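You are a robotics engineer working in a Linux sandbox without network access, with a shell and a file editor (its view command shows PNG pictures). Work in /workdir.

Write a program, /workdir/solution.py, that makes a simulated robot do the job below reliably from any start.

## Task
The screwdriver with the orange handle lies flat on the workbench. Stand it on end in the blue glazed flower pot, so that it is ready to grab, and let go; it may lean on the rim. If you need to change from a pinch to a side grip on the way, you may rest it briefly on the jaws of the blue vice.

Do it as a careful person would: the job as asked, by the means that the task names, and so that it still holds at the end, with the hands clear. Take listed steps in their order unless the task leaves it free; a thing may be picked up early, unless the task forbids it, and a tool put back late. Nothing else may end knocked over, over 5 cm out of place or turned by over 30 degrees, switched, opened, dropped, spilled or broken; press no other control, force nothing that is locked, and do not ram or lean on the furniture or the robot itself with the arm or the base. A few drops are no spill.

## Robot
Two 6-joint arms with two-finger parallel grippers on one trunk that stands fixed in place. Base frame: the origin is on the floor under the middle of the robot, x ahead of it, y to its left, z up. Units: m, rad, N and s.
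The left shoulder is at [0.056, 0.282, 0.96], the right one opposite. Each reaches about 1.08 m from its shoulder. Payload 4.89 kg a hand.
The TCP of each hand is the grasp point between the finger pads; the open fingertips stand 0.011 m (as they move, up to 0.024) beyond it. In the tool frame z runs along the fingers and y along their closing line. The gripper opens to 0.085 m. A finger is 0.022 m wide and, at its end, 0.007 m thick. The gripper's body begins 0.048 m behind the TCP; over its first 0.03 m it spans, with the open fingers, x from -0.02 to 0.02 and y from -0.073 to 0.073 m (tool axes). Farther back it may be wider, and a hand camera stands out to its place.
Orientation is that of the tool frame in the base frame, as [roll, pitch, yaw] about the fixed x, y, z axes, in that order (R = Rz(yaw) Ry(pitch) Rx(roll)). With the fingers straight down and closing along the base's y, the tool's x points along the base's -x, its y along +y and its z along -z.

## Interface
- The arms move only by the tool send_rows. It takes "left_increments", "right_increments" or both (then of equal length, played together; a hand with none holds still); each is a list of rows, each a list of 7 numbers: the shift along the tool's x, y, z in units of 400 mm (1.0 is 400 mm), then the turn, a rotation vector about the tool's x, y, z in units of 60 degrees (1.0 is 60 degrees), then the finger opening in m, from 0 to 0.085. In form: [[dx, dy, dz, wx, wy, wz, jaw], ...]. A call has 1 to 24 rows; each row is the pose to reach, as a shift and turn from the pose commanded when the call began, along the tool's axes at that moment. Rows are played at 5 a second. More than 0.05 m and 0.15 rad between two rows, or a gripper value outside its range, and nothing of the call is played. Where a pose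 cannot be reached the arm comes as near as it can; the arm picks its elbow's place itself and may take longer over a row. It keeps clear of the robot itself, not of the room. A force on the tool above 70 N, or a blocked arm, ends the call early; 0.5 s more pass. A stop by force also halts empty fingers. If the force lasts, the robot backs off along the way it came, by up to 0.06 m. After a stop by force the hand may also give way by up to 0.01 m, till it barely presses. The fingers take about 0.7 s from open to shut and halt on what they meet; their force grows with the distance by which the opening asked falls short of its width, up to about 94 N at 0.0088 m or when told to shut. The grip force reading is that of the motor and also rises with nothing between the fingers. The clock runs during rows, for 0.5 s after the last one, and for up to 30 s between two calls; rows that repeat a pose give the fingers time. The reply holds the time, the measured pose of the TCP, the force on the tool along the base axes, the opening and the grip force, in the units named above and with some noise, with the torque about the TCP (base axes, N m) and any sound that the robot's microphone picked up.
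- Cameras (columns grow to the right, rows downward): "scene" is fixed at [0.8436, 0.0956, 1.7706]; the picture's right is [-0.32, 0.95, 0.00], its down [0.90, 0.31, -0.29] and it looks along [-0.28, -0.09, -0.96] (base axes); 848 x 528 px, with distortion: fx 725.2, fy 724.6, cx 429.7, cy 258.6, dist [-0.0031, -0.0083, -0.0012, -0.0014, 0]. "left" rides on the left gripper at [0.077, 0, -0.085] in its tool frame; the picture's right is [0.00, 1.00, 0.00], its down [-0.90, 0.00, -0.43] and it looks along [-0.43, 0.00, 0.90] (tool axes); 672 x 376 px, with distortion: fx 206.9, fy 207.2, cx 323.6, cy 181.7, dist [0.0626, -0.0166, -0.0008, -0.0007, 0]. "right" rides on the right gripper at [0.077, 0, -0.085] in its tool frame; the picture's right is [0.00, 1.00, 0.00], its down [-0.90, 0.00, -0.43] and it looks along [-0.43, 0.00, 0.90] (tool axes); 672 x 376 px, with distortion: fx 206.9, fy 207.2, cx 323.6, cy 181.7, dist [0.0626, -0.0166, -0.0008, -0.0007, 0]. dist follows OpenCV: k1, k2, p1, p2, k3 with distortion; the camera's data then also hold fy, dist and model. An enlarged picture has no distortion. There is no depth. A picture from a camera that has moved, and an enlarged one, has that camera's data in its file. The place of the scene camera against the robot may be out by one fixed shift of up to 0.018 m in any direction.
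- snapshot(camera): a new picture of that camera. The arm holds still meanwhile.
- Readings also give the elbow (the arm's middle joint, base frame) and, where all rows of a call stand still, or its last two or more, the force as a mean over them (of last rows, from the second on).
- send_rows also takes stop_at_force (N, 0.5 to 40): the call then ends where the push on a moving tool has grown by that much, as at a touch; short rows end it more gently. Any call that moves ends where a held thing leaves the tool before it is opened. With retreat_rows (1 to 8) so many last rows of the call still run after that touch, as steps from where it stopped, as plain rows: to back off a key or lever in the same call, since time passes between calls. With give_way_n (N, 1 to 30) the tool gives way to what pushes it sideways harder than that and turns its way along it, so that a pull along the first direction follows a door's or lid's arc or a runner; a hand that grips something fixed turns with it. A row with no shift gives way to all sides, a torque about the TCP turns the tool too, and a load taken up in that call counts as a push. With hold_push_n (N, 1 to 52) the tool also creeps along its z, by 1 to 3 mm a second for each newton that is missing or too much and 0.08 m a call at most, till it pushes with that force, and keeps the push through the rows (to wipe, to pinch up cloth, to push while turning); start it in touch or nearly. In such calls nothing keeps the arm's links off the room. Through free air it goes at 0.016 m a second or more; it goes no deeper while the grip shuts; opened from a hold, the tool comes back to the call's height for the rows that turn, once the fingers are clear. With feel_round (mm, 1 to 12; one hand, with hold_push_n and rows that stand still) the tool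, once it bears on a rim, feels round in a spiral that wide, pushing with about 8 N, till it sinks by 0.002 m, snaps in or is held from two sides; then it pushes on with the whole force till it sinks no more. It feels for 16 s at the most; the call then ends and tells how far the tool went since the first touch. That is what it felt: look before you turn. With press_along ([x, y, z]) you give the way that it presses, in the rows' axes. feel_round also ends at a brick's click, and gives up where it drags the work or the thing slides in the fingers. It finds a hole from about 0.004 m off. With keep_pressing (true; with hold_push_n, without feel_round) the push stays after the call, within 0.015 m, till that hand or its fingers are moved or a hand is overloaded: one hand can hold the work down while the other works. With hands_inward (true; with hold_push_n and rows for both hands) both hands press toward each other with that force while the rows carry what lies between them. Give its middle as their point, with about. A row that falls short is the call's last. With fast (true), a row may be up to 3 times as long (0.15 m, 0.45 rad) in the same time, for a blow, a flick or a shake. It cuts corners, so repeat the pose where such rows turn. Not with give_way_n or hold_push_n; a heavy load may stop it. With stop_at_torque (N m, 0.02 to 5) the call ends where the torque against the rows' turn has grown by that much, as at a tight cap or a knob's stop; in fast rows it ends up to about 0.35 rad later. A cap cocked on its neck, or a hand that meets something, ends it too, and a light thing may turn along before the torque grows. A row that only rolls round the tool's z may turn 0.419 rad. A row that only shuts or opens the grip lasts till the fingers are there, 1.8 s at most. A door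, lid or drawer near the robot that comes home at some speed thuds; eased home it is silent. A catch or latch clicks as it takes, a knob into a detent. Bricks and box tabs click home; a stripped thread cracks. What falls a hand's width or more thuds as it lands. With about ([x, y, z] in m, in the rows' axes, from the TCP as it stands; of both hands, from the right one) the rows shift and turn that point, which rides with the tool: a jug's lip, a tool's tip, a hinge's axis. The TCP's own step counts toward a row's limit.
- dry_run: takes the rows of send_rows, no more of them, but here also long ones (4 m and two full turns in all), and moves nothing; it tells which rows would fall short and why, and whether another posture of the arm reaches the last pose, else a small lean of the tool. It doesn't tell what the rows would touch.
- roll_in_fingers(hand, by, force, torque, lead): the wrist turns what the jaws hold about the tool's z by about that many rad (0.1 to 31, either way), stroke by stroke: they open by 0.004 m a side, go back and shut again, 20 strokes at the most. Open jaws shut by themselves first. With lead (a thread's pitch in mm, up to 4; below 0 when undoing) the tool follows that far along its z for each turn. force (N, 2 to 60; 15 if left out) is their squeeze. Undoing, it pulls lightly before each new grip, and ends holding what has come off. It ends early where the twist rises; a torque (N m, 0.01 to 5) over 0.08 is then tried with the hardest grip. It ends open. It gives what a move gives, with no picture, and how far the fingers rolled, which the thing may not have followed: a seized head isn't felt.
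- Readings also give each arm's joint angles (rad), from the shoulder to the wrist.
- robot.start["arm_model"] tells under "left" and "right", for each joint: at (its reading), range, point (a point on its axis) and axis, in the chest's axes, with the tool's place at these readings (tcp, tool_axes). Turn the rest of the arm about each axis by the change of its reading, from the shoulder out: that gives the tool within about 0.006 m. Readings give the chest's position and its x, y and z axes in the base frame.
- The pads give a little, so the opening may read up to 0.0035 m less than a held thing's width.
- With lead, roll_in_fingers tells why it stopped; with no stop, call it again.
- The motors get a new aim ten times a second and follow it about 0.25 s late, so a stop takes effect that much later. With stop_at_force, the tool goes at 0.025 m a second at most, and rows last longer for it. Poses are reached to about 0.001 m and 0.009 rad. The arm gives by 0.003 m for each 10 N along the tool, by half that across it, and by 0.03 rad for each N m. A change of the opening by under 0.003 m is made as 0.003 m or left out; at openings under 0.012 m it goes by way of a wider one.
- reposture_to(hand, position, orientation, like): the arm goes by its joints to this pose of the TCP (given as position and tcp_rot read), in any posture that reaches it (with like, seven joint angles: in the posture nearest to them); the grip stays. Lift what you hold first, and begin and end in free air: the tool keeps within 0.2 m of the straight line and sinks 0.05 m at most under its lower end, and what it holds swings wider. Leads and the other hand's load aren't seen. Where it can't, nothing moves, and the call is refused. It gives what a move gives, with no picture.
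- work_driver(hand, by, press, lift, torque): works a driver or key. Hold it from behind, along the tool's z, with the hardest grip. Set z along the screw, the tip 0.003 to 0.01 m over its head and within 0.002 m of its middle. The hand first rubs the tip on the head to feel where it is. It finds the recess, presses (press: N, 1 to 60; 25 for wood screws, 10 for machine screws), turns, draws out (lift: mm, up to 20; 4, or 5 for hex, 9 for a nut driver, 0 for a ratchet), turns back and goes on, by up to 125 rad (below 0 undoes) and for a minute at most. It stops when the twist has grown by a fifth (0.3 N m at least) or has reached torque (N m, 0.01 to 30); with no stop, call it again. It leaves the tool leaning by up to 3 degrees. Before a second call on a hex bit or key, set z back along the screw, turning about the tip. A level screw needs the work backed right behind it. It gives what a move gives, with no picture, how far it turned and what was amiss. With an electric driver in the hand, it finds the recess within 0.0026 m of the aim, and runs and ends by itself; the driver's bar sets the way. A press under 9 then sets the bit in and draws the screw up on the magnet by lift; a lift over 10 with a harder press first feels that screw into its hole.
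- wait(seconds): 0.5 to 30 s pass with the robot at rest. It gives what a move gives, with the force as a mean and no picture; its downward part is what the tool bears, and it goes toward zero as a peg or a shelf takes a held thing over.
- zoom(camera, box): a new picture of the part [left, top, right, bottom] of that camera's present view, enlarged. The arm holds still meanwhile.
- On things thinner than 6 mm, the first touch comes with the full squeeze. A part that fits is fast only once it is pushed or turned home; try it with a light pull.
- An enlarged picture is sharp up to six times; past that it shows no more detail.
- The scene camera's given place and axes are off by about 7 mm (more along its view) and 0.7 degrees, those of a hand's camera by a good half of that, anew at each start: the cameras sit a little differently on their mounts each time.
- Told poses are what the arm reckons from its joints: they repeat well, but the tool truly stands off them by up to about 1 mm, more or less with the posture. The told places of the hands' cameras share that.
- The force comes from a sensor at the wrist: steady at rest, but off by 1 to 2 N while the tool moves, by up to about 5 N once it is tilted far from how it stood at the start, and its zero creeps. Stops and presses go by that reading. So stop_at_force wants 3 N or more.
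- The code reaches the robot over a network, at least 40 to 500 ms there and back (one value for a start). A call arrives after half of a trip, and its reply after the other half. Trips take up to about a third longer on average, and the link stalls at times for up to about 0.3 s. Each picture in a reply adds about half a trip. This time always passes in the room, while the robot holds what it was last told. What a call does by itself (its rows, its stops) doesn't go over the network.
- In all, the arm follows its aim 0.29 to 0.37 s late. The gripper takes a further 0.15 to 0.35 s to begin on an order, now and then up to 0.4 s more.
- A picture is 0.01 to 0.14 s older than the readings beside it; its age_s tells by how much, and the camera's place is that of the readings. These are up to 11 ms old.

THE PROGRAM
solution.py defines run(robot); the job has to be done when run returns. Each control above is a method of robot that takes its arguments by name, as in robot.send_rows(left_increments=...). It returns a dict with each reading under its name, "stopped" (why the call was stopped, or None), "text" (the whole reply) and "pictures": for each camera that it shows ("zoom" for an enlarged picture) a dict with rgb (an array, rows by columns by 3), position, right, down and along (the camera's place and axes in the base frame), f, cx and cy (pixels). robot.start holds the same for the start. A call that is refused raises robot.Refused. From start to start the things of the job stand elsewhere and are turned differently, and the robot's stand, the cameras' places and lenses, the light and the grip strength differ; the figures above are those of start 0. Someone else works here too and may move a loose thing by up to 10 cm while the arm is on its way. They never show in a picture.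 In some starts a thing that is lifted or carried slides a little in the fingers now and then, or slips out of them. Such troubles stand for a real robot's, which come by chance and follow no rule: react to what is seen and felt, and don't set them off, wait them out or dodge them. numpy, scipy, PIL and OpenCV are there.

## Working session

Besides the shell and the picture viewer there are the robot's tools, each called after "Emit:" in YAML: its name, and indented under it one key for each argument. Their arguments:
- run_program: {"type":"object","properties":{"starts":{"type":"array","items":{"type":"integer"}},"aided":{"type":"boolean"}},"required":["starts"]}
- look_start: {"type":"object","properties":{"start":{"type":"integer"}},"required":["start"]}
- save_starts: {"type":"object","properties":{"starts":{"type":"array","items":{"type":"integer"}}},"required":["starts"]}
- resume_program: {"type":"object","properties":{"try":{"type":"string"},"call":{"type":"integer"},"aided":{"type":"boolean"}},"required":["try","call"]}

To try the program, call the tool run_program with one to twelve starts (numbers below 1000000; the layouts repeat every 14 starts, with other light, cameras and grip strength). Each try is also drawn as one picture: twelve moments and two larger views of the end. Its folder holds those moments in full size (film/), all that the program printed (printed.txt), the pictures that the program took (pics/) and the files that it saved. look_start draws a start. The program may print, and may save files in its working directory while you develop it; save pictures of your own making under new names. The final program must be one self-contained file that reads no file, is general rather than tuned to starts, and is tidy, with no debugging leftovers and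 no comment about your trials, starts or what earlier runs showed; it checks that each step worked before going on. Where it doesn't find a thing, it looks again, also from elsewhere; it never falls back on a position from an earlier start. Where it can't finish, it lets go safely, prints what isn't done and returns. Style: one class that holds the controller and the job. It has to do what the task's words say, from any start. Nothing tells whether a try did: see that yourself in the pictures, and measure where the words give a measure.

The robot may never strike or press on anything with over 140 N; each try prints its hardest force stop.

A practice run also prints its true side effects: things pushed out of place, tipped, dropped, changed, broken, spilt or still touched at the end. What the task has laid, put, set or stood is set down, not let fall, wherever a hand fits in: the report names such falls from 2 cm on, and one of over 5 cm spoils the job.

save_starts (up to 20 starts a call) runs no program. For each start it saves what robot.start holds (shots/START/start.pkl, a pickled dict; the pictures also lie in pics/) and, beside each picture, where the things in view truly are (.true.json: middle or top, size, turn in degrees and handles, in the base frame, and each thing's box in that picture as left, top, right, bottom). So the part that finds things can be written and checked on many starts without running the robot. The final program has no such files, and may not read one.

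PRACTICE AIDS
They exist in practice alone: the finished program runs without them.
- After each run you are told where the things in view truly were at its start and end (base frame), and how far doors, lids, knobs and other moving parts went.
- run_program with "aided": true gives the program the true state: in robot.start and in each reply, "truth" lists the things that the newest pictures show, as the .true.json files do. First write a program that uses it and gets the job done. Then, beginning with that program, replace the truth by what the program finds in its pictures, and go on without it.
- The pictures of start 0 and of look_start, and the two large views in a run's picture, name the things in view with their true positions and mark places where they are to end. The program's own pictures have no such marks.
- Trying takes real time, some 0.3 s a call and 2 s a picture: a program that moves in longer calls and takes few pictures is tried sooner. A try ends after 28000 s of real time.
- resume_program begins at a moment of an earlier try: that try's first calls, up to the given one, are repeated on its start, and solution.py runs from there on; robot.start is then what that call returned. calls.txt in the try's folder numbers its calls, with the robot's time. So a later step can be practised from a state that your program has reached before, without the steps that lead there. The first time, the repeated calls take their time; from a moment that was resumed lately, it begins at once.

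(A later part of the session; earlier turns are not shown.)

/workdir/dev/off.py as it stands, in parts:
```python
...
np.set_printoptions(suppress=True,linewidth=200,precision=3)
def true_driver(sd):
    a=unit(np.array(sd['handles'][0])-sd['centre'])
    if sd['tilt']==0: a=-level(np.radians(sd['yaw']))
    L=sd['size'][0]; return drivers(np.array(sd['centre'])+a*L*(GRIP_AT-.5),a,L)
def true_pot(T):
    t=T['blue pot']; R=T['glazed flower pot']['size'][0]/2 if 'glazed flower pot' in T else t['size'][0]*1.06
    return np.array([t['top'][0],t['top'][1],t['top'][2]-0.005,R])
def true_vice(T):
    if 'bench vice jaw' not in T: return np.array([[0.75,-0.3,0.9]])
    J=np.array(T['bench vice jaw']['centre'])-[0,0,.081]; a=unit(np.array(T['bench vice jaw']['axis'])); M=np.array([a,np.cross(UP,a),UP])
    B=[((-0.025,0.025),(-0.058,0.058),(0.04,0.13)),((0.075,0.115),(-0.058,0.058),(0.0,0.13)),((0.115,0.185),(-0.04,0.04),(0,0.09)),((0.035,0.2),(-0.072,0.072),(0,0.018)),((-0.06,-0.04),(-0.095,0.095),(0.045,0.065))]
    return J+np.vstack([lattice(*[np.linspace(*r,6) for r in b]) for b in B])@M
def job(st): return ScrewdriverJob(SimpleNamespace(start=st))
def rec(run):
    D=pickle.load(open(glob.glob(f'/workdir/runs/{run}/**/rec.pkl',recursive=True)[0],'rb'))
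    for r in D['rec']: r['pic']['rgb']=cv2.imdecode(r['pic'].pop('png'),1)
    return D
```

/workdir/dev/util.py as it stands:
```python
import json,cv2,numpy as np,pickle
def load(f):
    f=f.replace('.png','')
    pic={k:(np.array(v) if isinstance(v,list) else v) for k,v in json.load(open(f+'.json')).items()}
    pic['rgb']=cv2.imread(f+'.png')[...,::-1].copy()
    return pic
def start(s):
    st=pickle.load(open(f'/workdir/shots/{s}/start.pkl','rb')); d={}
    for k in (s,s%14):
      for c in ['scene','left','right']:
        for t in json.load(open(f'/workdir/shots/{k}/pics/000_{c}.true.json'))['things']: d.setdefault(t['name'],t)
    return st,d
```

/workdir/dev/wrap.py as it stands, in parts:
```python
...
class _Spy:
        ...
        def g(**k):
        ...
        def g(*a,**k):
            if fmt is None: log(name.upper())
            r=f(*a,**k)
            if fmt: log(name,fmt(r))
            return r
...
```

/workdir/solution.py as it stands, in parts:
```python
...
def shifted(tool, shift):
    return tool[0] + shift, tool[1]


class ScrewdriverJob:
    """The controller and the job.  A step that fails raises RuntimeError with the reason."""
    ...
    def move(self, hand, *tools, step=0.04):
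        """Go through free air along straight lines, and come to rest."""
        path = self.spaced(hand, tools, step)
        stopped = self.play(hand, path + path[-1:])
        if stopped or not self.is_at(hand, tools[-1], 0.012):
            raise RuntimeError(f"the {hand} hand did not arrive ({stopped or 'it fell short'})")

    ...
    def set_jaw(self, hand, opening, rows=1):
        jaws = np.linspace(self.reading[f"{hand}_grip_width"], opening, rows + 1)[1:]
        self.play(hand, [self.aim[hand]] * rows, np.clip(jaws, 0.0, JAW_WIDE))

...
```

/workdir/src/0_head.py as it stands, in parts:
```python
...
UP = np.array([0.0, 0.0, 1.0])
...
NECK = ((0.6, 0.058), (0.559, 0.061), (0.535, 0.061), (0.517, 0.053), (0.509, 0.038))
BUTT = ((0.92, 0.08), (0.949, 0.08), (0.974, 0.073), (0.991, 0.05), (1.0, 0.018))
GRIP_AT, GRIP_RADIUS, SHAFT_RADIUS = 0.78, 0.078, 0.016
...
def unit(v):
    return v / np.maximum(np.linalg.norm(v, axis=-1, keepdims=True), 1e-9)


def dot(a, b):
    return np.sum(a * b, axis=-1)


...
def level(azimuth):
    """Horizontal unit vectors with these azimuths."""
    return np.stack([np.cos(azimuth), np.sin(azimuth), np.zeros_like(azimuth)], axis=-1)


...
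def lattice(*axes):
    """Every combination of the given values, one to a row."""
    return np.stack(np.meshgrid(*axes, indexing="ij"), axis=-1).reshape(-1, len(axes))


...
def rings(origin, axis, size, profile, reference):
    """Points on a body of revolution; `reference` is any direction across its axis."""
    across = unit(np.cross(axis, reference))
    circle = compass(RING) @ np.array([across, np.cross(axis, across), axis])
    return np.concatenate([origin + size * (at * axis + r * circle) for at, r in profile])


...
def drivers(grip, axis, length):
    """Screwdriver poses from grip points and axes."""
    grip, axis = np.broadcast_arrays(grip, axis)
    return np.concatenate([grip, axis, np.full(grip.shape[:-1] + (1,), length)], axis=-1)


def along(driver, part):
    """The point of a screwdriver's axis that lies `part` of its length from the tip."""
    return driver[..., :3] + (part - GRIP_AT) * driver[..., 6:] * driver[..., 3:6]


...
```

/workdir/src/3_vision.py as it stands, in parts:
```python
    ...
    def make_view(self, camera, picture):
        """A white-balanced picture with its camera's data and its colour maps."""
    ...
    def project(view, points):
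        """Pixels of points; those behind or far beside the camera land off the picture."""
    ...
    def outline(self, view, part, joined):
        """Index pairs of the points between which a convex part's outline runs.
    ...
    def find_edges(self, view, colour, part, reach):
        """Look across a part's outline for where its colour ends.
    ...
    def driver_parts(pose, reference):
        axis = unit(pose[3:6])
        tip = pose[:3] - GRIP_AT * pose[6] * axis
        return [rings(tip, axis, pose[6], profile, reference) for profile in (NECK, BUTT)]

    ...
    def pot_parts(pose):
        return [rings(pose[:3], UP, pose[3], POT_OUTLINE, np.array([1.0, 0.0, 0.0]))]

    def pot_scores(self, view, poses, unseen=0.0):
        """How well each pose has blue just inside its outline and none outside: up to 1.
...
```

View /workdir/runs/012_start15/film.png

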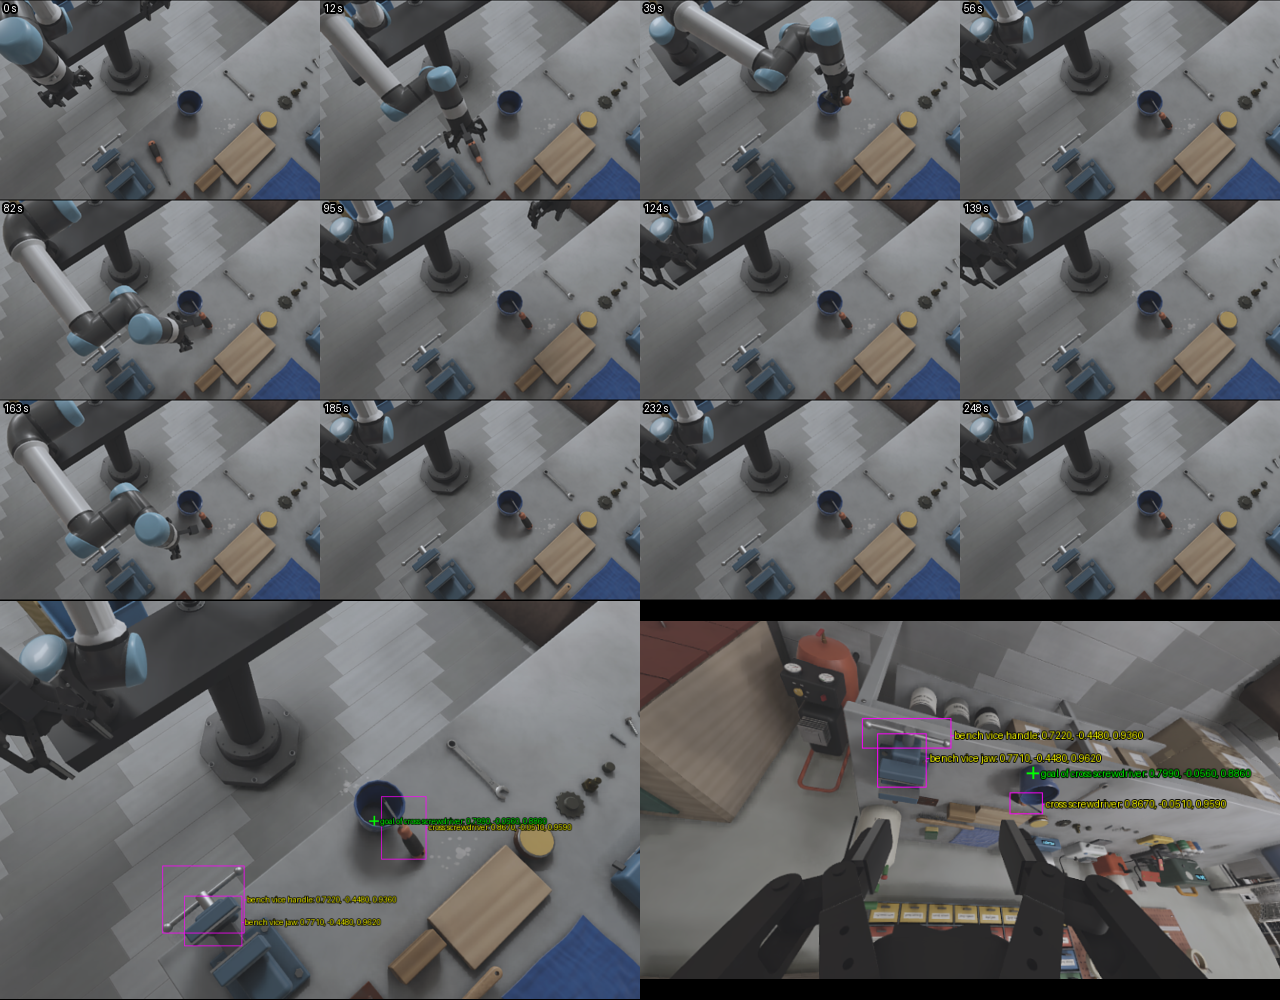

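View /workdir/runs/012_start22/film.png

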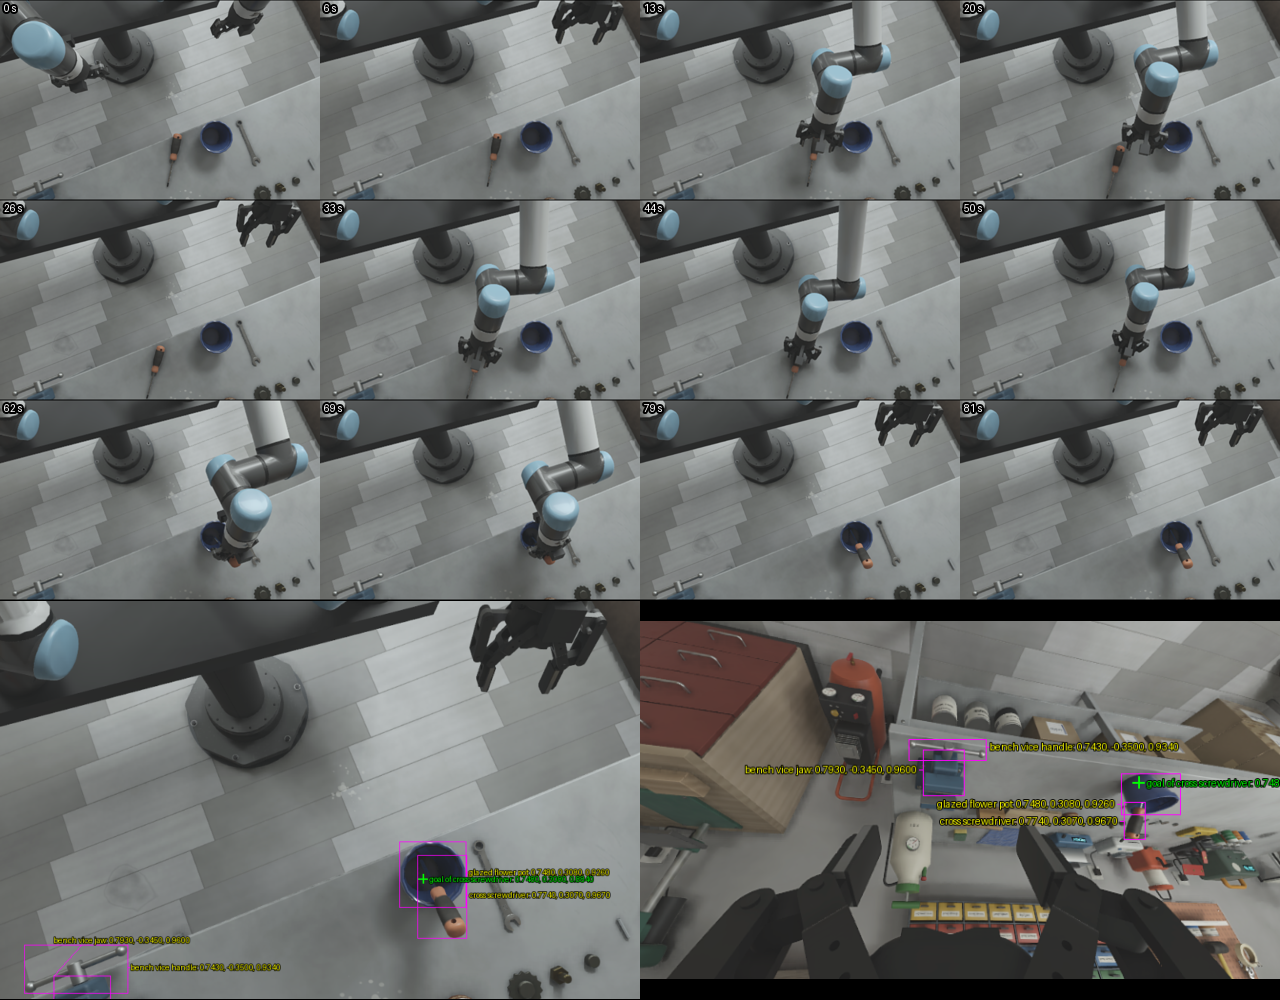

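```bash
cd /workdir/dev && cat > seat.py <<'EOF'
from off import *
import sys
for pat in sys.argv[1:]:
  for d in sorted(glob.glob(f'/workdir/runs/{pat}*')):
    f=glob.glob(d+'/**/rec.pkl',recursive=True)
    if not f: continue
    R=pickle.load(open(f[0],'rb'))['rec']
    idx=[i for i,r in enumerate(R) if 'let_go' in r['where'] and 'set_in_pot' in r['where']]
    if not idx: continue
    i=idx[0]; T=R[-1]['T']
    print(d.split('/')[-1],'sd',T['cross screwdriver']['size'],'pot',T['blue pot']['size'],T.get('glazed flower pot',{}).get('size'))
    for k in (i,i+1,-1):
        T=R[k]['T']; s=T['cross screwdriver']; p=np.array(T['blue pot']['top'])
        c=(np.array(s['centre'])-p)*1000; h=(np.array(s['handles'][0])-p)*1000
        t=np.radians(s['tilt']); a=np.sin(t)*UP-np.cos(t)*level(np.radians(s['yaw']))
        tip=c-a*s['size'][0]*500
        print('    c',c,'h',h,'yaw',s['yaw'],'tilt',s['tilt'],'lean(h) %.0f'%np.degrees(np.arccos(unit(h-c)[2])),'tip',tip.round(0),'r %.0f'%np.hypot(*tip[:2]))
EOF
python3 seat.py 010 011 012; cat ../shots/15/pics/000_scene.true.json | head -60
```

```text
011_start0 sd [0.204, 0.034, 0.031] pot [0.055, 0.055] [0.116, 0.116, 0.095]
    c [26. 16. 91.] h [ 54.  32. 138.] yaw -150.0 tilt 57 lean(h) 34 tip [-22. -12.   5.] r 25
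    c [22. 14. 85.] h [ 54.  33. 128.] yaw -150.0 tilt 50 lean(h) 41 tip [-35. -19.   7.] r 40
    c [22. 14. 85.] h [ 54.  33. 128.] yaw -150.0 tilt 50 lean(h) 41 tip [-35. -19.   7.] r 40
011_start1 sd [0.189, 0.031, 0.028] pot [0.05, 0.05] [0.107, 0.107, 0.088]
    c [29. -5. 84.] h [ 58. -12. 127.] yaw 166.0 tilt 59 lean(h) 35 tip [-18.   7.   3.] r 19
    c [24. -4. 77.] h [ 59.  -9. 115.] yaw 172.0 tilt 49 lean(h) 43 tip [-37.   5.   6.] r 38
    c [24. -4. 77.] h [ 59.  -9. 115.] yaw 172.0 tilt 49 lean(h) 43 tip [-37.   5.   6.] r 38
011_start11 sd [0.194, 0.032, 0.029] pot [0.052, 0.052] [0.11, 0.11, 0.09]
    c [-8. 27. 82.] h [-24.  55. 125.] yaw -60.0 tilt 73 lean(h) 37 tip [  6.   2. -11.] r 7
    c [-7. 26. 80.] h [-23.  55. 122.] yaw -61.0 tilt 70 lean(h) 38 tip [  9.  -3. -11.] r 10
    c [-7. 26. 80.] h [-23.  55. 122.] yaw -61.0 tilt 70 lean(h) 38 tip [  9.  -3. -11.] r 10
011_start12 sd [0.207, 0.034, 0.031] pot [0.055, 0.055] [0.118, 0.118, 0.096]
    c [-13.  25.  89.] h [-29.  55. 136.] yaw -61.0 tilt 68 lean(h) 36 tip [ 6. -9. -7.] r 11
    c [-9. 24. 86.] h [-26.  56. 131.] yaw -61.0 tilt 63 lean(h) 39 tip [ 14. -17.  -6.] r 22
    c [-9. 24. 86.] h [-26.  56. 131.] yaw -61.0 tilt 63 lean(h) 39 tip [ 14. -17.  -6.] r 22
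011_start2 sd [0.193, 0.032, 0.029] pot [0.051, 0.051] [0.11, 0.11, 0.09]
    c [-29.   2.  81.] h [-61.   0. 124.] yaw 5.0 tilt 98 lean(h) 37 tip [-42.   1. -15.] r 42
    c [-27.   3.  78.] h [-59.   2. 121.] yaw 3.0 tilt 95 lean(h) 37 tip [-35.   3. -18.] r 35
    c [-27.   3.  78.] h [-59.   2. 121.] yaw 3.0 tilt 95 lean(h) 37 tip [-35.   3. -18.] r 35
011_start3 sd [0.191, 0.032, 0.029] pot [0.051, 0.051] [0.108, 0.108, 0.089]
    c [39.  1. 84.] h [ 60.   1. 133.] yaw 179.0 tilt 113 lean(h) 23 tip [76.  0. -4.] r 76
    c [30.  0. 73.] h [ 61.   2. 117.] yaw -177.0 tilt 124 lean(h) 35 tip [83.  3. -6.] r 83
    c [30.  0. 73.] h [ 61.   2. 117.] yaw -177.0 tilt 124 lean(h) 35 tip [83.  3. -6.] r 83
011_start4 sd [0.189, 0.031, 0.028] pot [0.05, 0.05] [0.107, 0.107, 0.088]
    c [ 17. -32.  84.] h [ 30. -52. 131.] yaw 121.0 tilt 98 lean(h) 27 tip [ 24. -43. -10.] r 49
    c [ 17. -25.  75.] h [ 33. -51. 118.] yaw 121.0 tilt 98 lean(h) 35 tip [ 24. -36. -19.] r 43
    c [ 17. -25.  75.] h [ 33. -51. 118.] yaw 121.0 tilt 98 lean(h) 35 tip [ 24. -36. -19.] r 43
011_start5 sd [0.193, 0.032, 0.029] pot [0.052, 0.052] [0.11, 0.11, 0.09]
    c [25. 16. 85.] h [ 53.  31. 129.] yaw -152.0 tilt 57 lean(h) 36 tip [-21.  -9.   4.] r 23
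    c [21. 13. 79.] h [ 51.  34. 118.] yaw -146.0 tilt 50 lean(h) 43 tip [-30. -22.   5.] r 37
    c [21. 13. 79.] h [ 51.  34. 118.] yaw -146.0 tilt 50 lean(h) 43 tip [-30. -22.   5.] r 37
011_start7 sd [0.189, 0.031, 0.029] pot [0.051, 0.051] [0.108, 0.108, 0.088]
    c [-18. -21.  82.] h [-40. -41. 125.] yaw 43.0 tilt 66 lean(h) 35 tip [10.  5. -4.] r 11
    c [-15. -19.  79.] h [-38. -43. 119.] yaw 46.0 tilt 60 lean(h) 40 tip [18. 15. -3.] r 23
    c [-15. -19.  79.] h [-38. -43. 119.] yaw 46.0 tilt 60 lean(h) 40 tip [18. 15. -3.] r 23
011_start9 sd [0.195, 0.032, 0.029] pot [0.052, 0.052] [0.111, 0.111, 0.091]
    c [ -1. -28.  82.] h [ -1. -59. 126.] yaw 89.0 tilt 77 lean(h) 35 tip [ -1.  -6. -13.] r 6
    c [ -1. -25.  79.] h [  2. -60. 120.] yaw 94.0 tilt 68 lean(h) 41 tip [ -4.  11. -11.] r 12
    c [ -1. -25.  79.] h [  2. -60. 120.] yaw 94.0 tilt 68 lean(h) 41 tip [ -4.  11. -11.] r 12
012_start10 sd [0.194, 0.032, 0.029] pot [0.052, 0.052] [0.11, 0.11, 0.09]
    c [31. -2. 92.] h [ 54.  -2. 140.] yaw -179.0 tilt 65 lean(h) 26 tip [-10.  -3.   4.] r 10
    c [25. -2. 78.] h [ 61.  -4. 118.] yaw 176.0 tilt 48 lean(h) 42 tip [-40.   3.   6.] r 40
    c [25. -2. 78.] h [ 61.  -4. 118.] yaw 176.0 tilt 48 lean(h) 42 tip [-40.   3.   6.] r 40
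012_start14 sd [0.204, 0.034, 0.031] pot [0.055, 0.055] [0.116, 0.116, 0.095]
    c [33.  0. 97.] h [ 58.   0. 148.] yaw 180.0 tilt 65 lean(h) 26 tip [-10.   0.   5.] r 10
    c [26.  1. 83.] h [ 65.   1. 125.] yaw 180.0 tilt 50 lean(h) 43 tip [-40.   1.   5.] r 40
    c [26.  1. 83.] h [ 65.   1. 125.] yaw 180.0 tilt 50 lean(h) 43 tip [-40.   1.   5.] r 40
012_start15 sd [0.189, 0.031, 0.028] pot [0.05, 0.05] [0.107, 0.107, 0.088]
    c [30.  0. 90.] h [ 51.   1. 138.] yaw -177.0 tilt 66 lean(h) 24 tip [-8. -2.  4.] r 9
    c [68.  5. 73.] h [100.  10.  32.] yaw -171.0 tilt 51 lean(h) 142 tip [ 9. -4. -0.] r 10
    c [68.  5. 73.] h [100.  10.  32.] yaw -171.0 tilt 51 lean(h) 142 tip [ 9. -4. -0.] r 10
012_start16 sd [0.193, 0.032, 0.029] pot [0.051, 0.051] [0.11, 0.11, 0.09]
    c [ -5. -27.  84.] h [-12. -51. 131.] yaw 74.0 tilt 95 lean(h) 28 tip [ -7. -35. -12.] r 36
    c [-17. -25.  74.] h [-30. -52. 118.] yaw 64.0 tilt 124 lean(h) 34 tip [-41. -74.  -6.] r 84
    c [-17. -25.  74.] h [-30. -52. 118.] yaw 64.0 tilt 124 lean(h) 34 tip [-41. -74.  -6.] r 84
012_start17 sd [0.191, 0.032, 0.029] pot [0.051, 0.051] [0.108, 0.108, 0.089]
    c [31. -1. 89.] h [ 56.   0. 136.] yaw -178.0 tilt 63 lean(h) 28 tip [-12.  -3.   4.] r 13
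    c [25.  2. 77.] h [ 61.   4. 116.] yaw -176.0 tilt 49 lean(h) 43 tip [-38.  -2.   5.] r 38
    c [25.  2. 77.] h [ 61.   4. 116.] yaw -176.0 tilt 49 lean(h) 43 tip [-38.  -2.   5.] r 38
012_start18 sd [0.189, 0.031, 0.028] pot [0.05, 0.05] [0.107, 0.107, 0.088]
    c [ 27. -15.  90.] h [ 46. -27. 137.] yaw 147.0 tilt 66 lean(h) 26 tip [-5.  6.  4.] r 8
    c [24. -6. 78.] h [ 53. -25. 118.] yaw 148.0 tilt 52 lean(h) 41 tip [-25.  25.   4.] r 35
    c [24. -6. 78.] h [ 53. -25. 118.] yaw 148.0 tilt 52 lean(h) 41 tip [-25.  25.   4.] r 35
012_start19 sd [0.193, 0.032, 0.029] pot [0.052, 0.052] [0.11, 0.11, 0.09]
    c [34.  0. 92.] h [ 57.   0. 140.] yaw 180.0 tilt 65 lean(h) 26 tip [-7.  0.  5.] r 7
    c [25.  1. 78.] h [ 61.   0. 118.] yaw 178.0 tilt 48 lean(h) 42 tip [-40.   3.   6.] r 40
    c [25.  1. 78.] h [ 61.   0. 118.] yaw 178.0 tilt 48 lean(h) 42 tip [-40.   3.   6.] r 40
012_start20 sd [0.193, 0.032, 0.029] pot [0.052, 0.052] [0.11, 0.11, 0.09]
    c [36.  3. 93.] h [ 52.  -1. 143.] yaw 170.0 tilt 89 lean(h) 18 tip [34.  3. -3.] r 34
    c [27.  4. 77.] h [ 59.   3. 120.] yaw 179.0 tilt 100 lean(h) 37 tip [ 44.   4. -18.] r 44
    c [27.  4. 77.] h [ 59.   3. 120.] yaw 179.0 tilt 100 lean(h) 37 tip [ 44.   4. -18.] r 44
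012_start21 sd [0.189, 0.031, 0.029] pot [0.051, 0.051] [0.108, 0.108, 0.088]
    c [ 22. -26.  85.] h [ 22. -45. 134.] yaw 91.0 tilt 112 lean(h) 21 tip [ 23. -61.  -3.] r 65
    c [-14. -20.  77.] h [-27. -52. 116.] yaw 67.0 tilt 60 lean(h) 42 tip [ 4. 23. -5.] r 24
    c [-14. -20.  77.] h [-27. -52. 116.] yaw 67.0 tilt 60 lean(h) 42 tip [ 4. 23. -5.] r 24
012_start22 sd [0.204, 0.034, 0.031] pot [0.055, 0.055] [0.116, 0.116, 0.095]
    c [32.  0. 97.] h [ 56.   0. 148.] yaw -180.0 tilt 65 lean(h) 25 tip [-11.  -0.   5.] r 11
    c [26. -1. 83.] h [ 65.  -3. 124.] yaw 177.0 tilt 48 lean(h) 44 tip [-42.   3.   7.] r 42
    c [26. -1. 83.] h [ 65.  -3. 124.] yaw 177.0 tilt 48 lean(h) 44 tip [-42.   3.   7.] r 42
{"time_s": 0.0, "things": [{"name": "cross screwdriver", "centre": [0.903, -0.301, 0.896], "size": [0.189, 0.031, 0.028], "yaw": -14.0, "tilt": 0, "foot_top_z": [0.881, 0.91], "handles": [[0.852, -0.289, 0.895]], "box": [392, 371, 452, 490]}, {"name": "blue pot", "top": [0.799, -0.056, 0.886], "size": [0.05, 0.05], "yaw": -15.0}, {"name": "bench vice handle", "centre": [0.722, -0.448, 0.936], "handles": [[0.719, -0.508, 0.936]], "moves": "turns", "axis": [1.0, 0.01, 0.0], "pivot": [0.746, -0.448, 0.936], "now": 0.0, "shut_open": [0.0, 360.0], "box": [215, 351, 323, 440]}, {"name": "bench vice jaw", "centre": [0.771, -0.448, 0.962], "moves": "slides", "axis": [1.0, 0.01, 0.0], "now": 0.0, "shut_open": [-0.02, 0.052], "box": [244, 391, 320, 457]}, {"name": "glazed flower pot", "centre": [0.799, -0.056, 0.925], "size": [0.107, 0.107, 0.088], "yaw": -15.0, "tilt": 0, "foot_top_z": [0.881, 0.969], "box": [468, 237, 538, 307]}]}
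```

```bash
cd /workdir && sed -n 24,34p runs/012_start15/calls.txt | cut -c1-200; cat src/*.py > solution.py; cat >> solution.py <<'EOF'


def run(robot):
    np.set_printoptions(suppress=True,precision=3,linewidth=200)
    J=ScrewdriverJob(robot); h=J.hand='right'
    def st(tag):
        r=robot.snapshot(camera=h); T={t['name']:t for t in r['truth']}; s=T['cross screwdriver']; p=np.array([0.799,-0.056,0.886])
        print(tag,(np.array(s['centre'])-p)*1000,(np.array(s['handles'][0])-p)*1000,s['yaw'],s['tilt'],T.get('blue pot'),J.reading[h+'_contact_force'],J.reading[h+'_moment'],J.reading[h+'_grip_width'])
    st('start')
    J.set_jaw(h,0.07,rows=10); st('open'); print(J.reading['text'])
    back = shifted(J.aim[h], -0.06 * J.aim[h][1][:, 2])
    J.move(h, back, shifted(back, 0.05 * UP), step=0.02); st('back')
EOF
```

```text
24 39.0 s snapshot
25 41.8 s send_rows
26 42.0 s snapshot
27 45.5 s send_rows
28 45.6 s snapshot
29 49.8 s send_rows
30 52.1 s send_rows
31 52.3 s snapshot
32 56.3 s send_rows
33 56.5 s snapshot
34 56.7 s snapshot
```

Emit:
resume_program:
  try: "012_start15"
  call: 27
  aided: true

```text
start 15: the program ran to its end; ended at 52 s after 5 calls; force stops 0; side effects: none; picture: runs/013_start15/film.png
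truly, at the start (base frame, m): cross screwdriver middle [0.903, -0.301, 0.896], turned -14.0 degrees; blue pot top [0.799, -0.056, 0.886], turned -15.0 degrees; bench vice handle middle [0.722, -0.448, 0.936], turned to 0.0 degrees (shut 0.0, open 360.0); bench vice jaw middle [0.771, -0.448, 0.962], slid to 0.0 (shut -0.02, open 0.052); glazed flower pot middle [0.799, -0.056, 0.925], turned -15.0 degrees
truly, at the end (base frame, m): cross screwdriver middle [0.866, -0.052, 0.959], turned -170.0 degrees; blue pot top [0.798, -0.056, 0.886], turned -15.0 degrees; glazed flower pot middle [0.798, -0.056, 0.925], turned -15.0 degrees; oak offcut middle [1.069, -0.194, 0.911], turned -89.0 degrees; spanner middle [0.864, 0.206, 0.885], turned 1.0 degrees; pine board middle [1.097, -0.004, 0.89], turned -89.0 degrees; open wax tin middle [1.065, 0.171, 0.894], turned -89.0 degrees; bench vice jaw middle [0.771, -0.448, 0.962], slid to 0.0 (shut -0.02, open 0.052)
truly, parts that move: bench vice handle turns from 0 (shut) to 360 (open) degrees: 0 at the start, 0 to 0 on the way, 0 at the end; bench vice jaw slides from -20 (shut) to 52 (open) mm: 0 at the start, 0 to 0 on the way, 0 at the end
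start [30.  0. 90.] [ 51.   1. 138.] -177.0 66 {'name': 'blue pot', 'top': [0.799, -0.056, 0.886], 'size': [0.05, 0.05], 'yaw': -15.0} [0.0, 1.3, 1.8] [-0.18, 0.06, -0.08] 0.0316
open [67.  4. 73.] [100.   9.  32.] -170.0 51 {'name': 'blue pot', 'top': [0.798, -0.056, 0.886], 'size': [0.05, 0.05], 'yaw': -15.0} [-0.1, 1.5, 1.5] [-0.2, 0.05, -0.1] 0.07
time_s: 49.2
left_position: [0.5191, 0.42, 1.2498]
left_tcp_rot: [3.142, 0.553, 2.845]
left_contact_force: [-0.4, 0.2, -0.6]
left_mean force: [-0.26, 0.16, -0.43]
left_moment: [-0.07, -0.07, -0.02]
left_grip_width: 0.0852
left_finger_force: 0.0
left_joint angles: [-0.515, -0.403, 0.0, 1.805, 1.805, 1.18, -0.731]
left_elbow: [-0.0809, 0.3322, 1.351]
right_position: [0.8418, -0.0558, 1.0347]
right_tcp_rot: [-3.108, 0.447, -3.063]
right_contact_force: [-0.1, 1.5, 1.5]
right_mean force: [-0.02, 1.52, 1.23]
right_moment: [-0.2, 0.05, -0.1]
right_grip_width: 0.07
right_finger_force: 0.3
right_joint angles: [0.318, 0.719, 0.0, 1.026, 2.175, 1.705, 0.218]
right_elbow: [0.3242, -0.326, 1.28]
right joints allow a turn about the tool's z of: [2.793, -3.142]
chest position: [0.0001, 0.0001, 0.96]
chest axes: [[1.0, 0.0, 0.0], [0.0, 1.0, 0.0], [0.0, 0.0, 1.0]]
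back [67.  4. 73.] [100.   9.  32.] -170.0 51 {'name': 'blue pot', 'top': [0.798, -0.056, 0.886], 'size': [0.05, 0.05], 'yaw': -15.0} [0.2, 1.3, -0.4] [-0.15, -0.01, -0.09] 0.07
```

```bash
cd /workdir/dev && cat cal3.py; echo ------; cat th.py; echo -----; cat cal2.py | head -50
```

```text
from off import *
import copy
from scipy.optimize import least_squares
runs=sys.argv[1:]; data=[]; keys=[]
for run in runs:
    D=rec(run); J=job(D['start'])
    for r in D['rec'][:3]: J.make_view(r['cam'],r['pic'])
    for r in D['rec']:
        if r['cam']=='scene': continue
        k=(run,r['cam'])
        if k not in keys: keys.append(k)
        v=J.make_view(r['cam'],r['pic'])
        if r['cam']==r['hand'] and ('pick_up' in r['where'] or 'approach' in r['where']) and 'follow_pot' not in r['where']:
            data.append((keys.index(k),v,true_driver(r['T']['cross screwdriver'])))
        elif J.pot_scores(v,true_pot(r['T'])[None])[0]>.3: data.append((keys.index(k),v,true_pot(r['T'])))
print(len(data),'views')
P0=np.array(POT_OUTLINE); n=P0.size
def model(x,k,v,d):
    c=x[n+6*k:n+6+6*k]; w=copy.copy(v); w.position=v.position+c[:3]@v.axes; w.axes=Rotation.from_rotvec(c[3:]).as_matrix()@v.axes
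    return w,(J.driver_parts(d,UP) if len(d)==7 else [rings(d[:3],UP,d[3],P0+x[:n].reshape(-1,2),np.array([1.,0,0]))])
x=np.zeros(n+6*len(keys)+2); sig=np.r_[np.tile([.05,.03],n//2),np.tile([.003]*3+[.004]*3,len(keys)),1,1]
for reach in (.5,.35,.25,.15,.1,.1):
    E=[]
    for k,v,d in data:
        w,parts=model(x,k,v,d); E.append([J.find_edges(w,'orange' if len(d)==7 else 'blue',p,reach) for p in parts])
    def res(z):
        o=[]
        for (k,v,d),e in zip(data,E):
            w,parts=model(z*sig,k,v,d)
            o+=[dot(b@J.project(w,p)-f,n)-z[-1-(len(d)==7)] for p,(b,n,f) in zip(parts,e)]
        o=np.concatenate(o); res.o=o
        return np.r_[np.sign(o)*np.sqrt(np.log1p(o*o))*0.3,z]
    x=least_squares(res,x/sig,max_nfev=4).x*sig; print(reach,len(res.o),np.median(abs(res.o)))
np.set_printoptions(precision=2)
print((P0+x[:n].reshape(-1,2)).round(3).tolist()); print(keys); print(x[-2:],x[n:-2].reshape(-1,6)*([1000]*3+[57.3]*3))
------
from off import *
mm=lambda v:np.round(np.asarray(v)*1000,1)
f=lambda h:np.degrees([np.arctan2(-h[5],-h[3]),np.arcsin(h[4])])
for run in sys.argv[1:]:
    D=rec(run); J=job(D['start']); line=''
    for r in D['rec'][:3]: J.make_view(r['cam'],r['pic'])
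    for i,r in enumerate(D['rec'][:32]):
        if r['cam']!=r['hand'] or r['where'][0] in('survey','search'): continue
        v=J.make_view(r['cam'],r['pic']); t=true_driver(r['T']['cross screwdriver']); J.reading=r['r']; J.hand=r['hand']; tl=J.tool(J.hand); J.pot=true_pot(r['T'])
        if 'approach' in r['where']: d=J.find_lying_driver(v,t[2]+.003); views=[v]
        elif 'pick_up' in r['where'] and not r['held'] and d is not None:
            views.append(v); d=J.fit_driver(views,d,(0.01, 0.01, 0.015, 0.1, 0.1, 1e-4, 0.01)); J.length=d[6]; h=None
            if len(views)==3:
                a,b=to_tool(tl,d),to_tool(tl,t); line+='\n%s grip %s tip %s dL %s sc %.2f | pitch err'%(run,mm((a-b)[:3]),mm(along(a,0)-along(b,0)),mm(d[6]-t[6]),J.driver_scores(v,d[None])[0]); off=a-b
        elif r['held']:
            if h is None: h=to_tool(tl,t)+off
            e=J.fit_driver([v],to_base(tl,h),(0.005, 0.005, 0.005, 0.1, 0.1, 0.1, 1e-5)); h=to_tool(tl,e)
            line+=' %.1f(%.1f)'%(f(h)[0]-f(to_tool(tl,t))[0],J.driver_scores(v,e[None])[0])
    print(line[1:])
-----
from off import *
import copy
from scipy.optimize import least_squares
runs=sys.argv[1:]; data=[]; keys=[]
for run in runs:
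    D=rec(run); J=job(D['start'])
    for r in D['rec'][:3]: J.make_view(r['cam'],r['pic'])
    for r in D['rec']:
        if r['cam']=='scene': continue
        k=(run,r['cam'])
        if k not in keys: keys.append(k)
        v=J.make_view(r['cam'],r['pic'])
        if r['cam']==r['hand'] and ('pick_up' in r['where'] or 'approach' in r['where']) and 'follow_pot' not in r['where']:
            data.append((keys.index(k),v,true_driver(r['T']['cross screwdriver'])))
        elif J.pot_scores(v,true_pot(r['T'])[None])[0]>.5: data.append((keys.index(k),v,true_pot(r['T'])))
print(len(data),'views')
P0=np.array(POT_OUTLINE); n=P0.size
def model(x,k,v,d):
    c=x[n+6*k:n+6+6*k]; w=copy.copy(v); w.position=v.position+c[:3]@v.axes; w.axes=Rotation.from_rotvec(c[3:]).as_matrix()@v.axes
    return w,(J.driver_parts(d,UP) if len(d)==7 else [rings(d[:3],UP,d[3],P0+x[:n].reshape(-1,2),np.array([1.,0,0]))])
x=np.zeros(n+6*len(keys)); sig=np.r_[np.tile([.05,.03],n//2),np.tile([.003]*3+[.004]*3,len(keys))]
for reach in (.5,.35,.25,.15,.1,.1):
    E=[]
    for k,v,d in data:
        w,parts=model(x,k,v,d); E.append([J.find_edges(w,'orange' if len(d)==7 else 'blue',p,reach) for p in parts])
    def res(z):
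        o=[]
        for (k,v,d),e in zip(data,E):
            w,parts=model(z*sig,k,v,d)
            o+=[dot(b@J.project(w,p)-f,n) for p,(b,n,f) in zip(parts,e)]
        o=np.concatenate(o); res.o=o
        return np.r_[np.sign(o)*np.sqrt(np.log1p(o*o))*0.3,z]
    x=least_squares(res,x/sig,max_nfev=4).x*sig; print(reach,len(res.o),np.median(abs(res.o)))
np.set_printoptions(precision=2)
print((P0+x[:n].reshape(-1,2)).round(3).tolist()); print(keys); print(x[n:].reshape(-1,6)*([1000]*3+[57.3]*3))
```

```bash
cd /workdir/dev && python3 - <<'EOF'
from off import *
A=[]
for s in range(60):
    st,T=start(s); d=T['cross screwdriver']; c=np.array(d['centre']); h=np.array(d['handles'][0]); a=-level(np.radians(d['yaw'])); L=d['size'][0]
    A.append([(h-c)@a/L,(h-c)@np.cross(UP,a)/L,(h-c)[2]/L,(c[2]-d['foot_top_z'][0])/L,d['size'][1]/L,d['size'][2]/L,d['tilt'],T['blue pot']['size'][0]/L])
A=np.array(A); np.set_printoptions(precision=4); print(A.mean(0),A.std(0))
EOF
python3 - <<'EOF'
import re
p='/workdir/dev/off.py'; s=open(p).read()
i=s.index('def true_driver'); j=s.index('def true_pot')
new='''def true_driver(sd):
    c=np.array(sd['centre']); h=np.array(sd['handles'][0]); L=sd['size'][0]; yaw=np.radians(sd['yaw']); tilt=np.radians(sd['tilt'])
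    if sd['tilt']==0: a,z=-level(yaw),UP
    else:
        e,r=lattice(np.arcsin(unit(h-c)[2])+np.arange(-.08,.08,.002),np.radians(np.arange(0,181,1.))).T
        a=-np.cos(e)[:,None]*level(yaw)+np.sin(e)[:,None]*UP; u=np.sin(e)[:,None]*level(yaw)+np.cos(e)[:,None]*UP; w=level(yaw+np.pi/2)
        z=np.cos(r)[:,None]*u+np.sin(r)[:,None]*w*(-np.sign((h-c)@w))
        k=np.argmin((((h-c)-L*(.277*a-.006*z))**2).sum(1)/.0004**2+((np.arccos(z[:,2])-tilt)/.005)**2+(r>.2)*3); a,z=a[k],(z[k] if r[k]>.5 else u[k])
    butt=c+.44*L*a; a=unit(a+.0575*z)
    return drivers(butt-(.94-GRIP_AT)*L*a,a,L)
'''
open(p,'w').write(s[:i]+new+s[j:])
EOF
cat > tipv.py <<'EOF'
from off import *
out=[]
for a in sys.argv[1:]:
    run,sel=a.split(':'); D=rec(run); J=job(D['start'])
    for r in D['rec'][:3]: J.make_view(r['cam'],r['pic'])
    for i in map(int,sel.split(',')):
        r=D['rec'][i]; v=J.make_view(r['cam'],r['pic']); S=2.5
        im=cv2.resize(r['pic']['rgb'][...,::-1],None,fx=S,fy=S,interpolation=cv2.INTER_CUBIC); im=cv2.convertScaleAbs(im,alpha=1.4)
        P=lambda x:tuple(((J.project(v,x)+.5)*S).round().astype(int).tolist())
        d=true_driver(r['T']['cross screwdriver'])
        for part in J.driver_parts(d,UP):
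            for a,b in J.outline(v,part,False): cv2.line(im,P(part[a]),P(part[b]),(0,255,0),1)
        cv2.circle(im,P(along(d,0)),4,(0,0,255),1)
        out.append(im[:,int(245*S):int(405*S)])
cv2.imwrite('/workdir/my/m.png',np.hstack(out))
EOF
python3 tipv.py 012_start15:5,7,8,10,11
```

```text
[ 0.2774  0.001  -0.0033  0.0771  0.1654  0.1504  0.      0.2672] [0.0018 0.0025 0.0025 0.0019 0.0012 0.0015 0.     0.0021]
```

View /workdir/my/m.png

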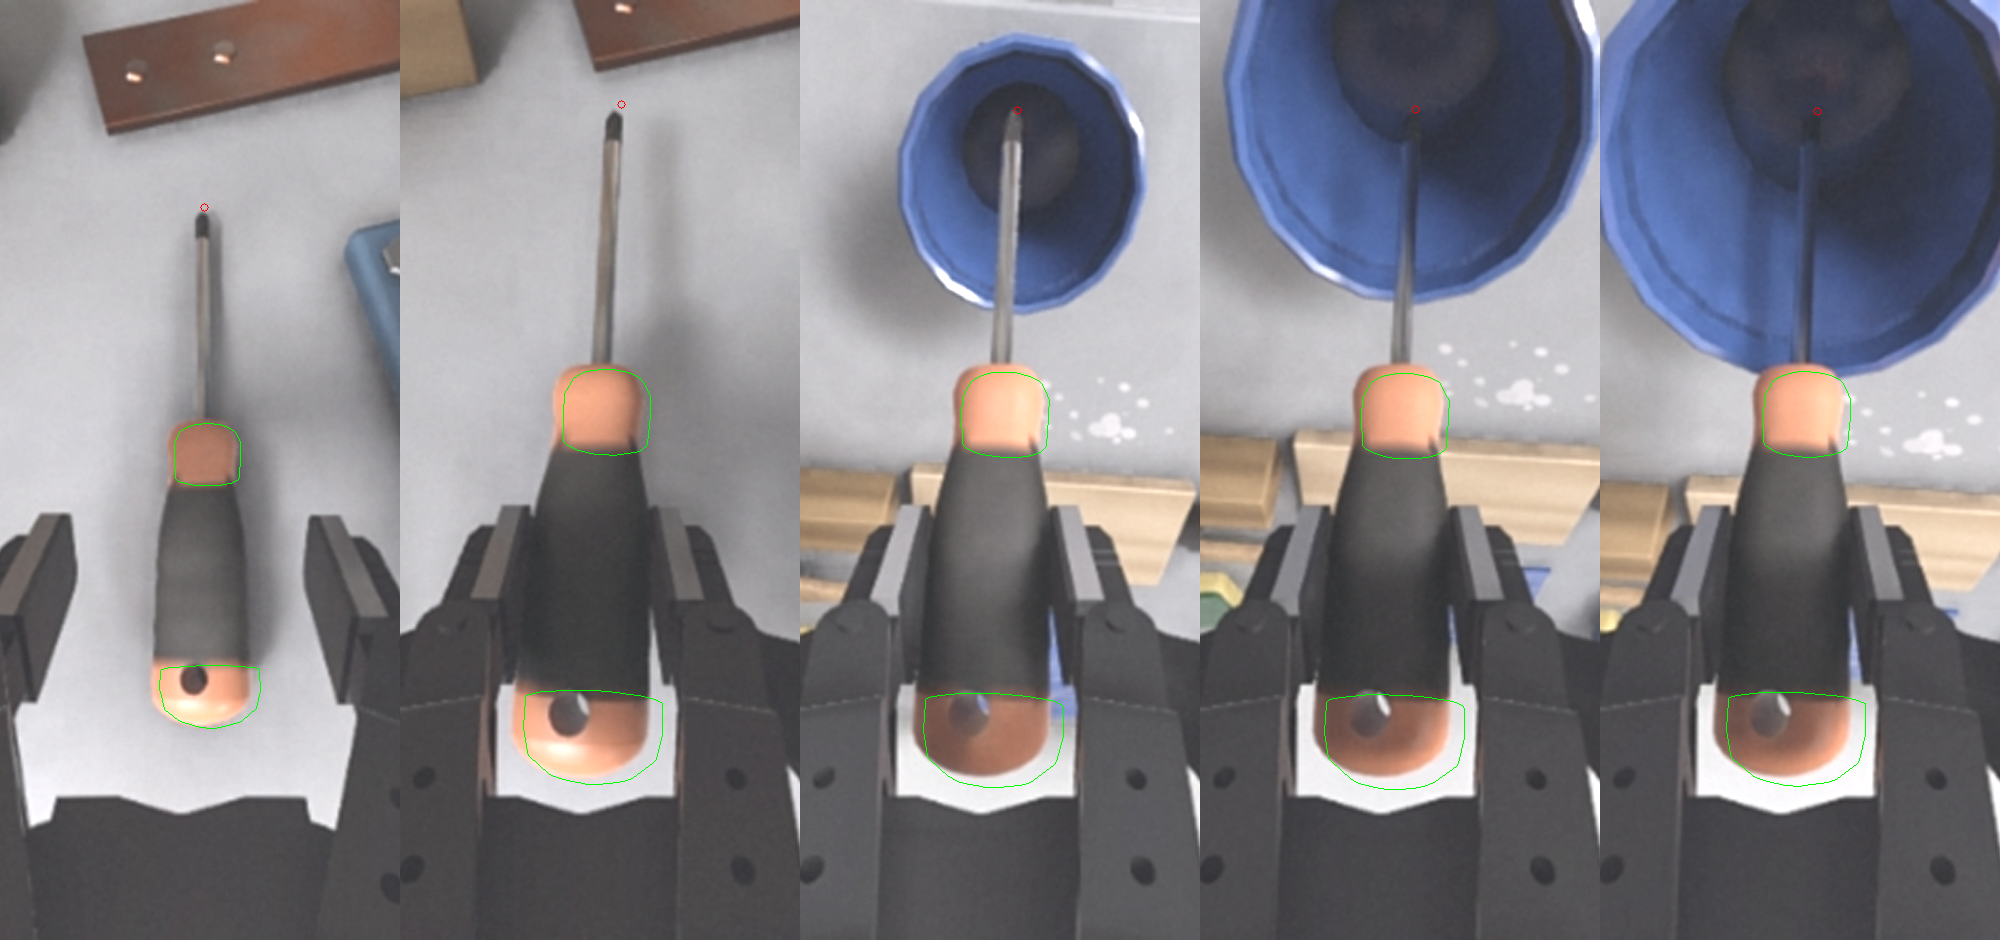

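```bash
cd /workdir/dev && cat > cal4.py <<'EOF'
from off import *
import copy
from scipy.optimize import least_squares
from multiprocessing import Pool
runs=sys.argv[1:]; data=[]; keys=[]
for run in runs:
    D=rec(run); J=job(D['start'])
    for r in D['rec'][:3]: J.make_view(r['cam'],r['pic'])
    for r in D['rec'][:24]:
        if r['cam']!=r['hand'] or 'let_go' in r['where']: continue
        if r['T']['cross screwdriver']['tilt']>0 and not r['held']: break
        k=(run,r['cam'])
        if k not in keys: keys.append(k)
        v=J.make_view(r['cam'],r['pic'])
        if 'pick_up' in r['where'] and 'follow_pot' not in r['where'] and not r['held']:
            t=true_driver(r['T']['cross screwdriver'])
            if abs(J.project(v,t[:3])[0]-324)<40: data.append((keys.index(k),v,t))
        if J.pot_scores(v,true_pot(r['T'])[None])[0]>.3: data.append((keys.index(k),v,true_pot(r['T'])))
print(len(data),'views',sum(len(d[2])==7 for d in data))
P0=np.array([NECK,BUTT]); n=P0.size+2
def model(x,k,v,d):
    c=x[n+6*k:n+6+6*k]; w=copy.copy(v); w.position=v.position+c[:3]@v.axes; w.axes=Rotation.from_rotvec(c[3:]).as_matrix()@v.axes
    if len(d)==4: return w,J.pot_parts(d)
    a=unit(d[3:6]+x[n-1]*UP); tip=d[:3]+x[n-2]*UP-GRIP_AT*d[6]*a
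    return w,[rings(tip,a,d[6],p,UP) for p in P0+x[:n-2].reshape(P0.shape)]
x=np.zeros(n+6*len(keys)); sig=np.r_[np.tile([.005,.004],n//2-1),1e-5,1e-5,np.tile([.003]*3+[.004]*3,len(keys))]
for reach in (.5,.35,.25,.15,.1,.1,.1):
    H=np.eye(len(x)); g=x/sig; allr=[]
    for k,v,d in data:
        w,parts=model(x,k,v,d); e=[J.find_edges(w,'orange' if len(d)==7 else 'blue',p,reach) for p in parts]
        def res(x):
            w,parts=model(x,k,v,d); return np.concatenate([dot(b@J.project(w,p)-f,nn) for p,(b,nn,f) in zip(parts,e)])
        r=res(x); idx=np.r_[np.arange(n if len(d)==7 else 0),n+6*k+np.arange(6)]; Jm=np.array([(res(x+1e-3*sig*np.eye(len(x))[i])-r)/1e-3 for i in idx]).T
        wt=0.1/(max(.7,4*reach)**2+r*r); H[np.ix_(idx,idx)]+=Jm.T*wt@Jm; g[idx]+=Jm.T*wt@r
        if len(d)==7: allr.append(r)
    x-=np.linalg.solve(H,g)*sig; print(reach,np.median(abs(np.concatenate(allr))))
np.set_printoptions(precision=2)
print((P0+x[:n-2].reshape(P0.shape)).round(4).tolist(),x[n-2:n]*1000); print(x[n:].reshape(-1,6)*([1000]*3+[57.3]*3)); print((x[n:].reshape(-1,6)*([1000]*3+[57.3]*3)).mean(0))
EOF
time python3 cal4.py $(cd ../runs; ls -d 011_* 012_*)
```

```text
155 views 66
0.5 2.2605917003912412
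0.35 0.987973861602769
0.25 0.587249739884678
0.15 0.46564445342939065
0.1 0.41463367907780396
0.1 0.3787825645583164
0.1 0.3449865027200419
[[[0.6002, 0.0598], [0.5592, 0.0634], [0.5341, 0.0651], [0.5101, 0.0563], [0.505, 0.0381]], [[0.92, 0.0802], [0.9503, 0.0806], [0.9775, 0.0748], [0.9968, 0.0511], [1.0053, 0.0192]]] [ 0. -0.]
[[-0.75 -0.3   2.   -0.09  0.17  0.42]
 [ 1.23  2.35 -1.72  0.07 -0.03  0.02]
 [ 1.58 -0.42 -0.9  -0.03 -0.04  0.13]
 [ 3.51 -0.84  0.53 -0.04 -0.08  0.1 ]
 [-0.44 -0.82  1.19  0.23  0.05  0.3 ]
 [-0.71 -1.41 -7.51  0.06 -0.12  0.09]
 [ 0.08  4.62 -0.54  0.09 -0.01  0.01]
 [ 3.27 -0.68  0.54 -0.05 -0.07  0.05]
 [ 2.01 -1.35  1.25 -0.04 -0.05  0.02]
 [ 4.72  1.71  2.47  0.04 -0.08 -0.01]
 [-0.37 -0.54  8.42  0.02  0.05  0.16]
 [ 3.99  2.6   2.27  0.06  0.03 -0.42]
 [-0.6  -3.13 -0.64 -0.07 -0.16 -0.55]
 [-2.77 -0.71  1.47 -0.07 -0.02  0.13]
 [-1.24  2.33  6.    0.13  0.16  0.03]
 [ 2.41  0.14 -3.41 -0.03  0.02  0.2 ]
 [ 3.61  1.94  0.44  0.   -0.13 -0.14]
 [-1.52 -3.28  4.49  0.    0.03  0.15]
 [-2.36  0.42  4.9   0.12 -0.04  0.22]
 [ 1.93  0.78  4.04 -0.1  -0.12  0.2 ]
 [-1.69 -0.15 -1.29 -0.    0.04  0.  ]
 [-2.18 -6.71 -1.61  0.02 -0.03 -0.14]
 [ 2.07  2.51  3.58  0.13 -0.19  0.16]
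 [-0.68  0.42 -3.84 -0.04 -0.02  0.11]]
[ 0.63 -0.02  0.92  0.02 -0.03  0.05]
real	0m10.956s
user	0m10.163s
sys	0m0.999s
```

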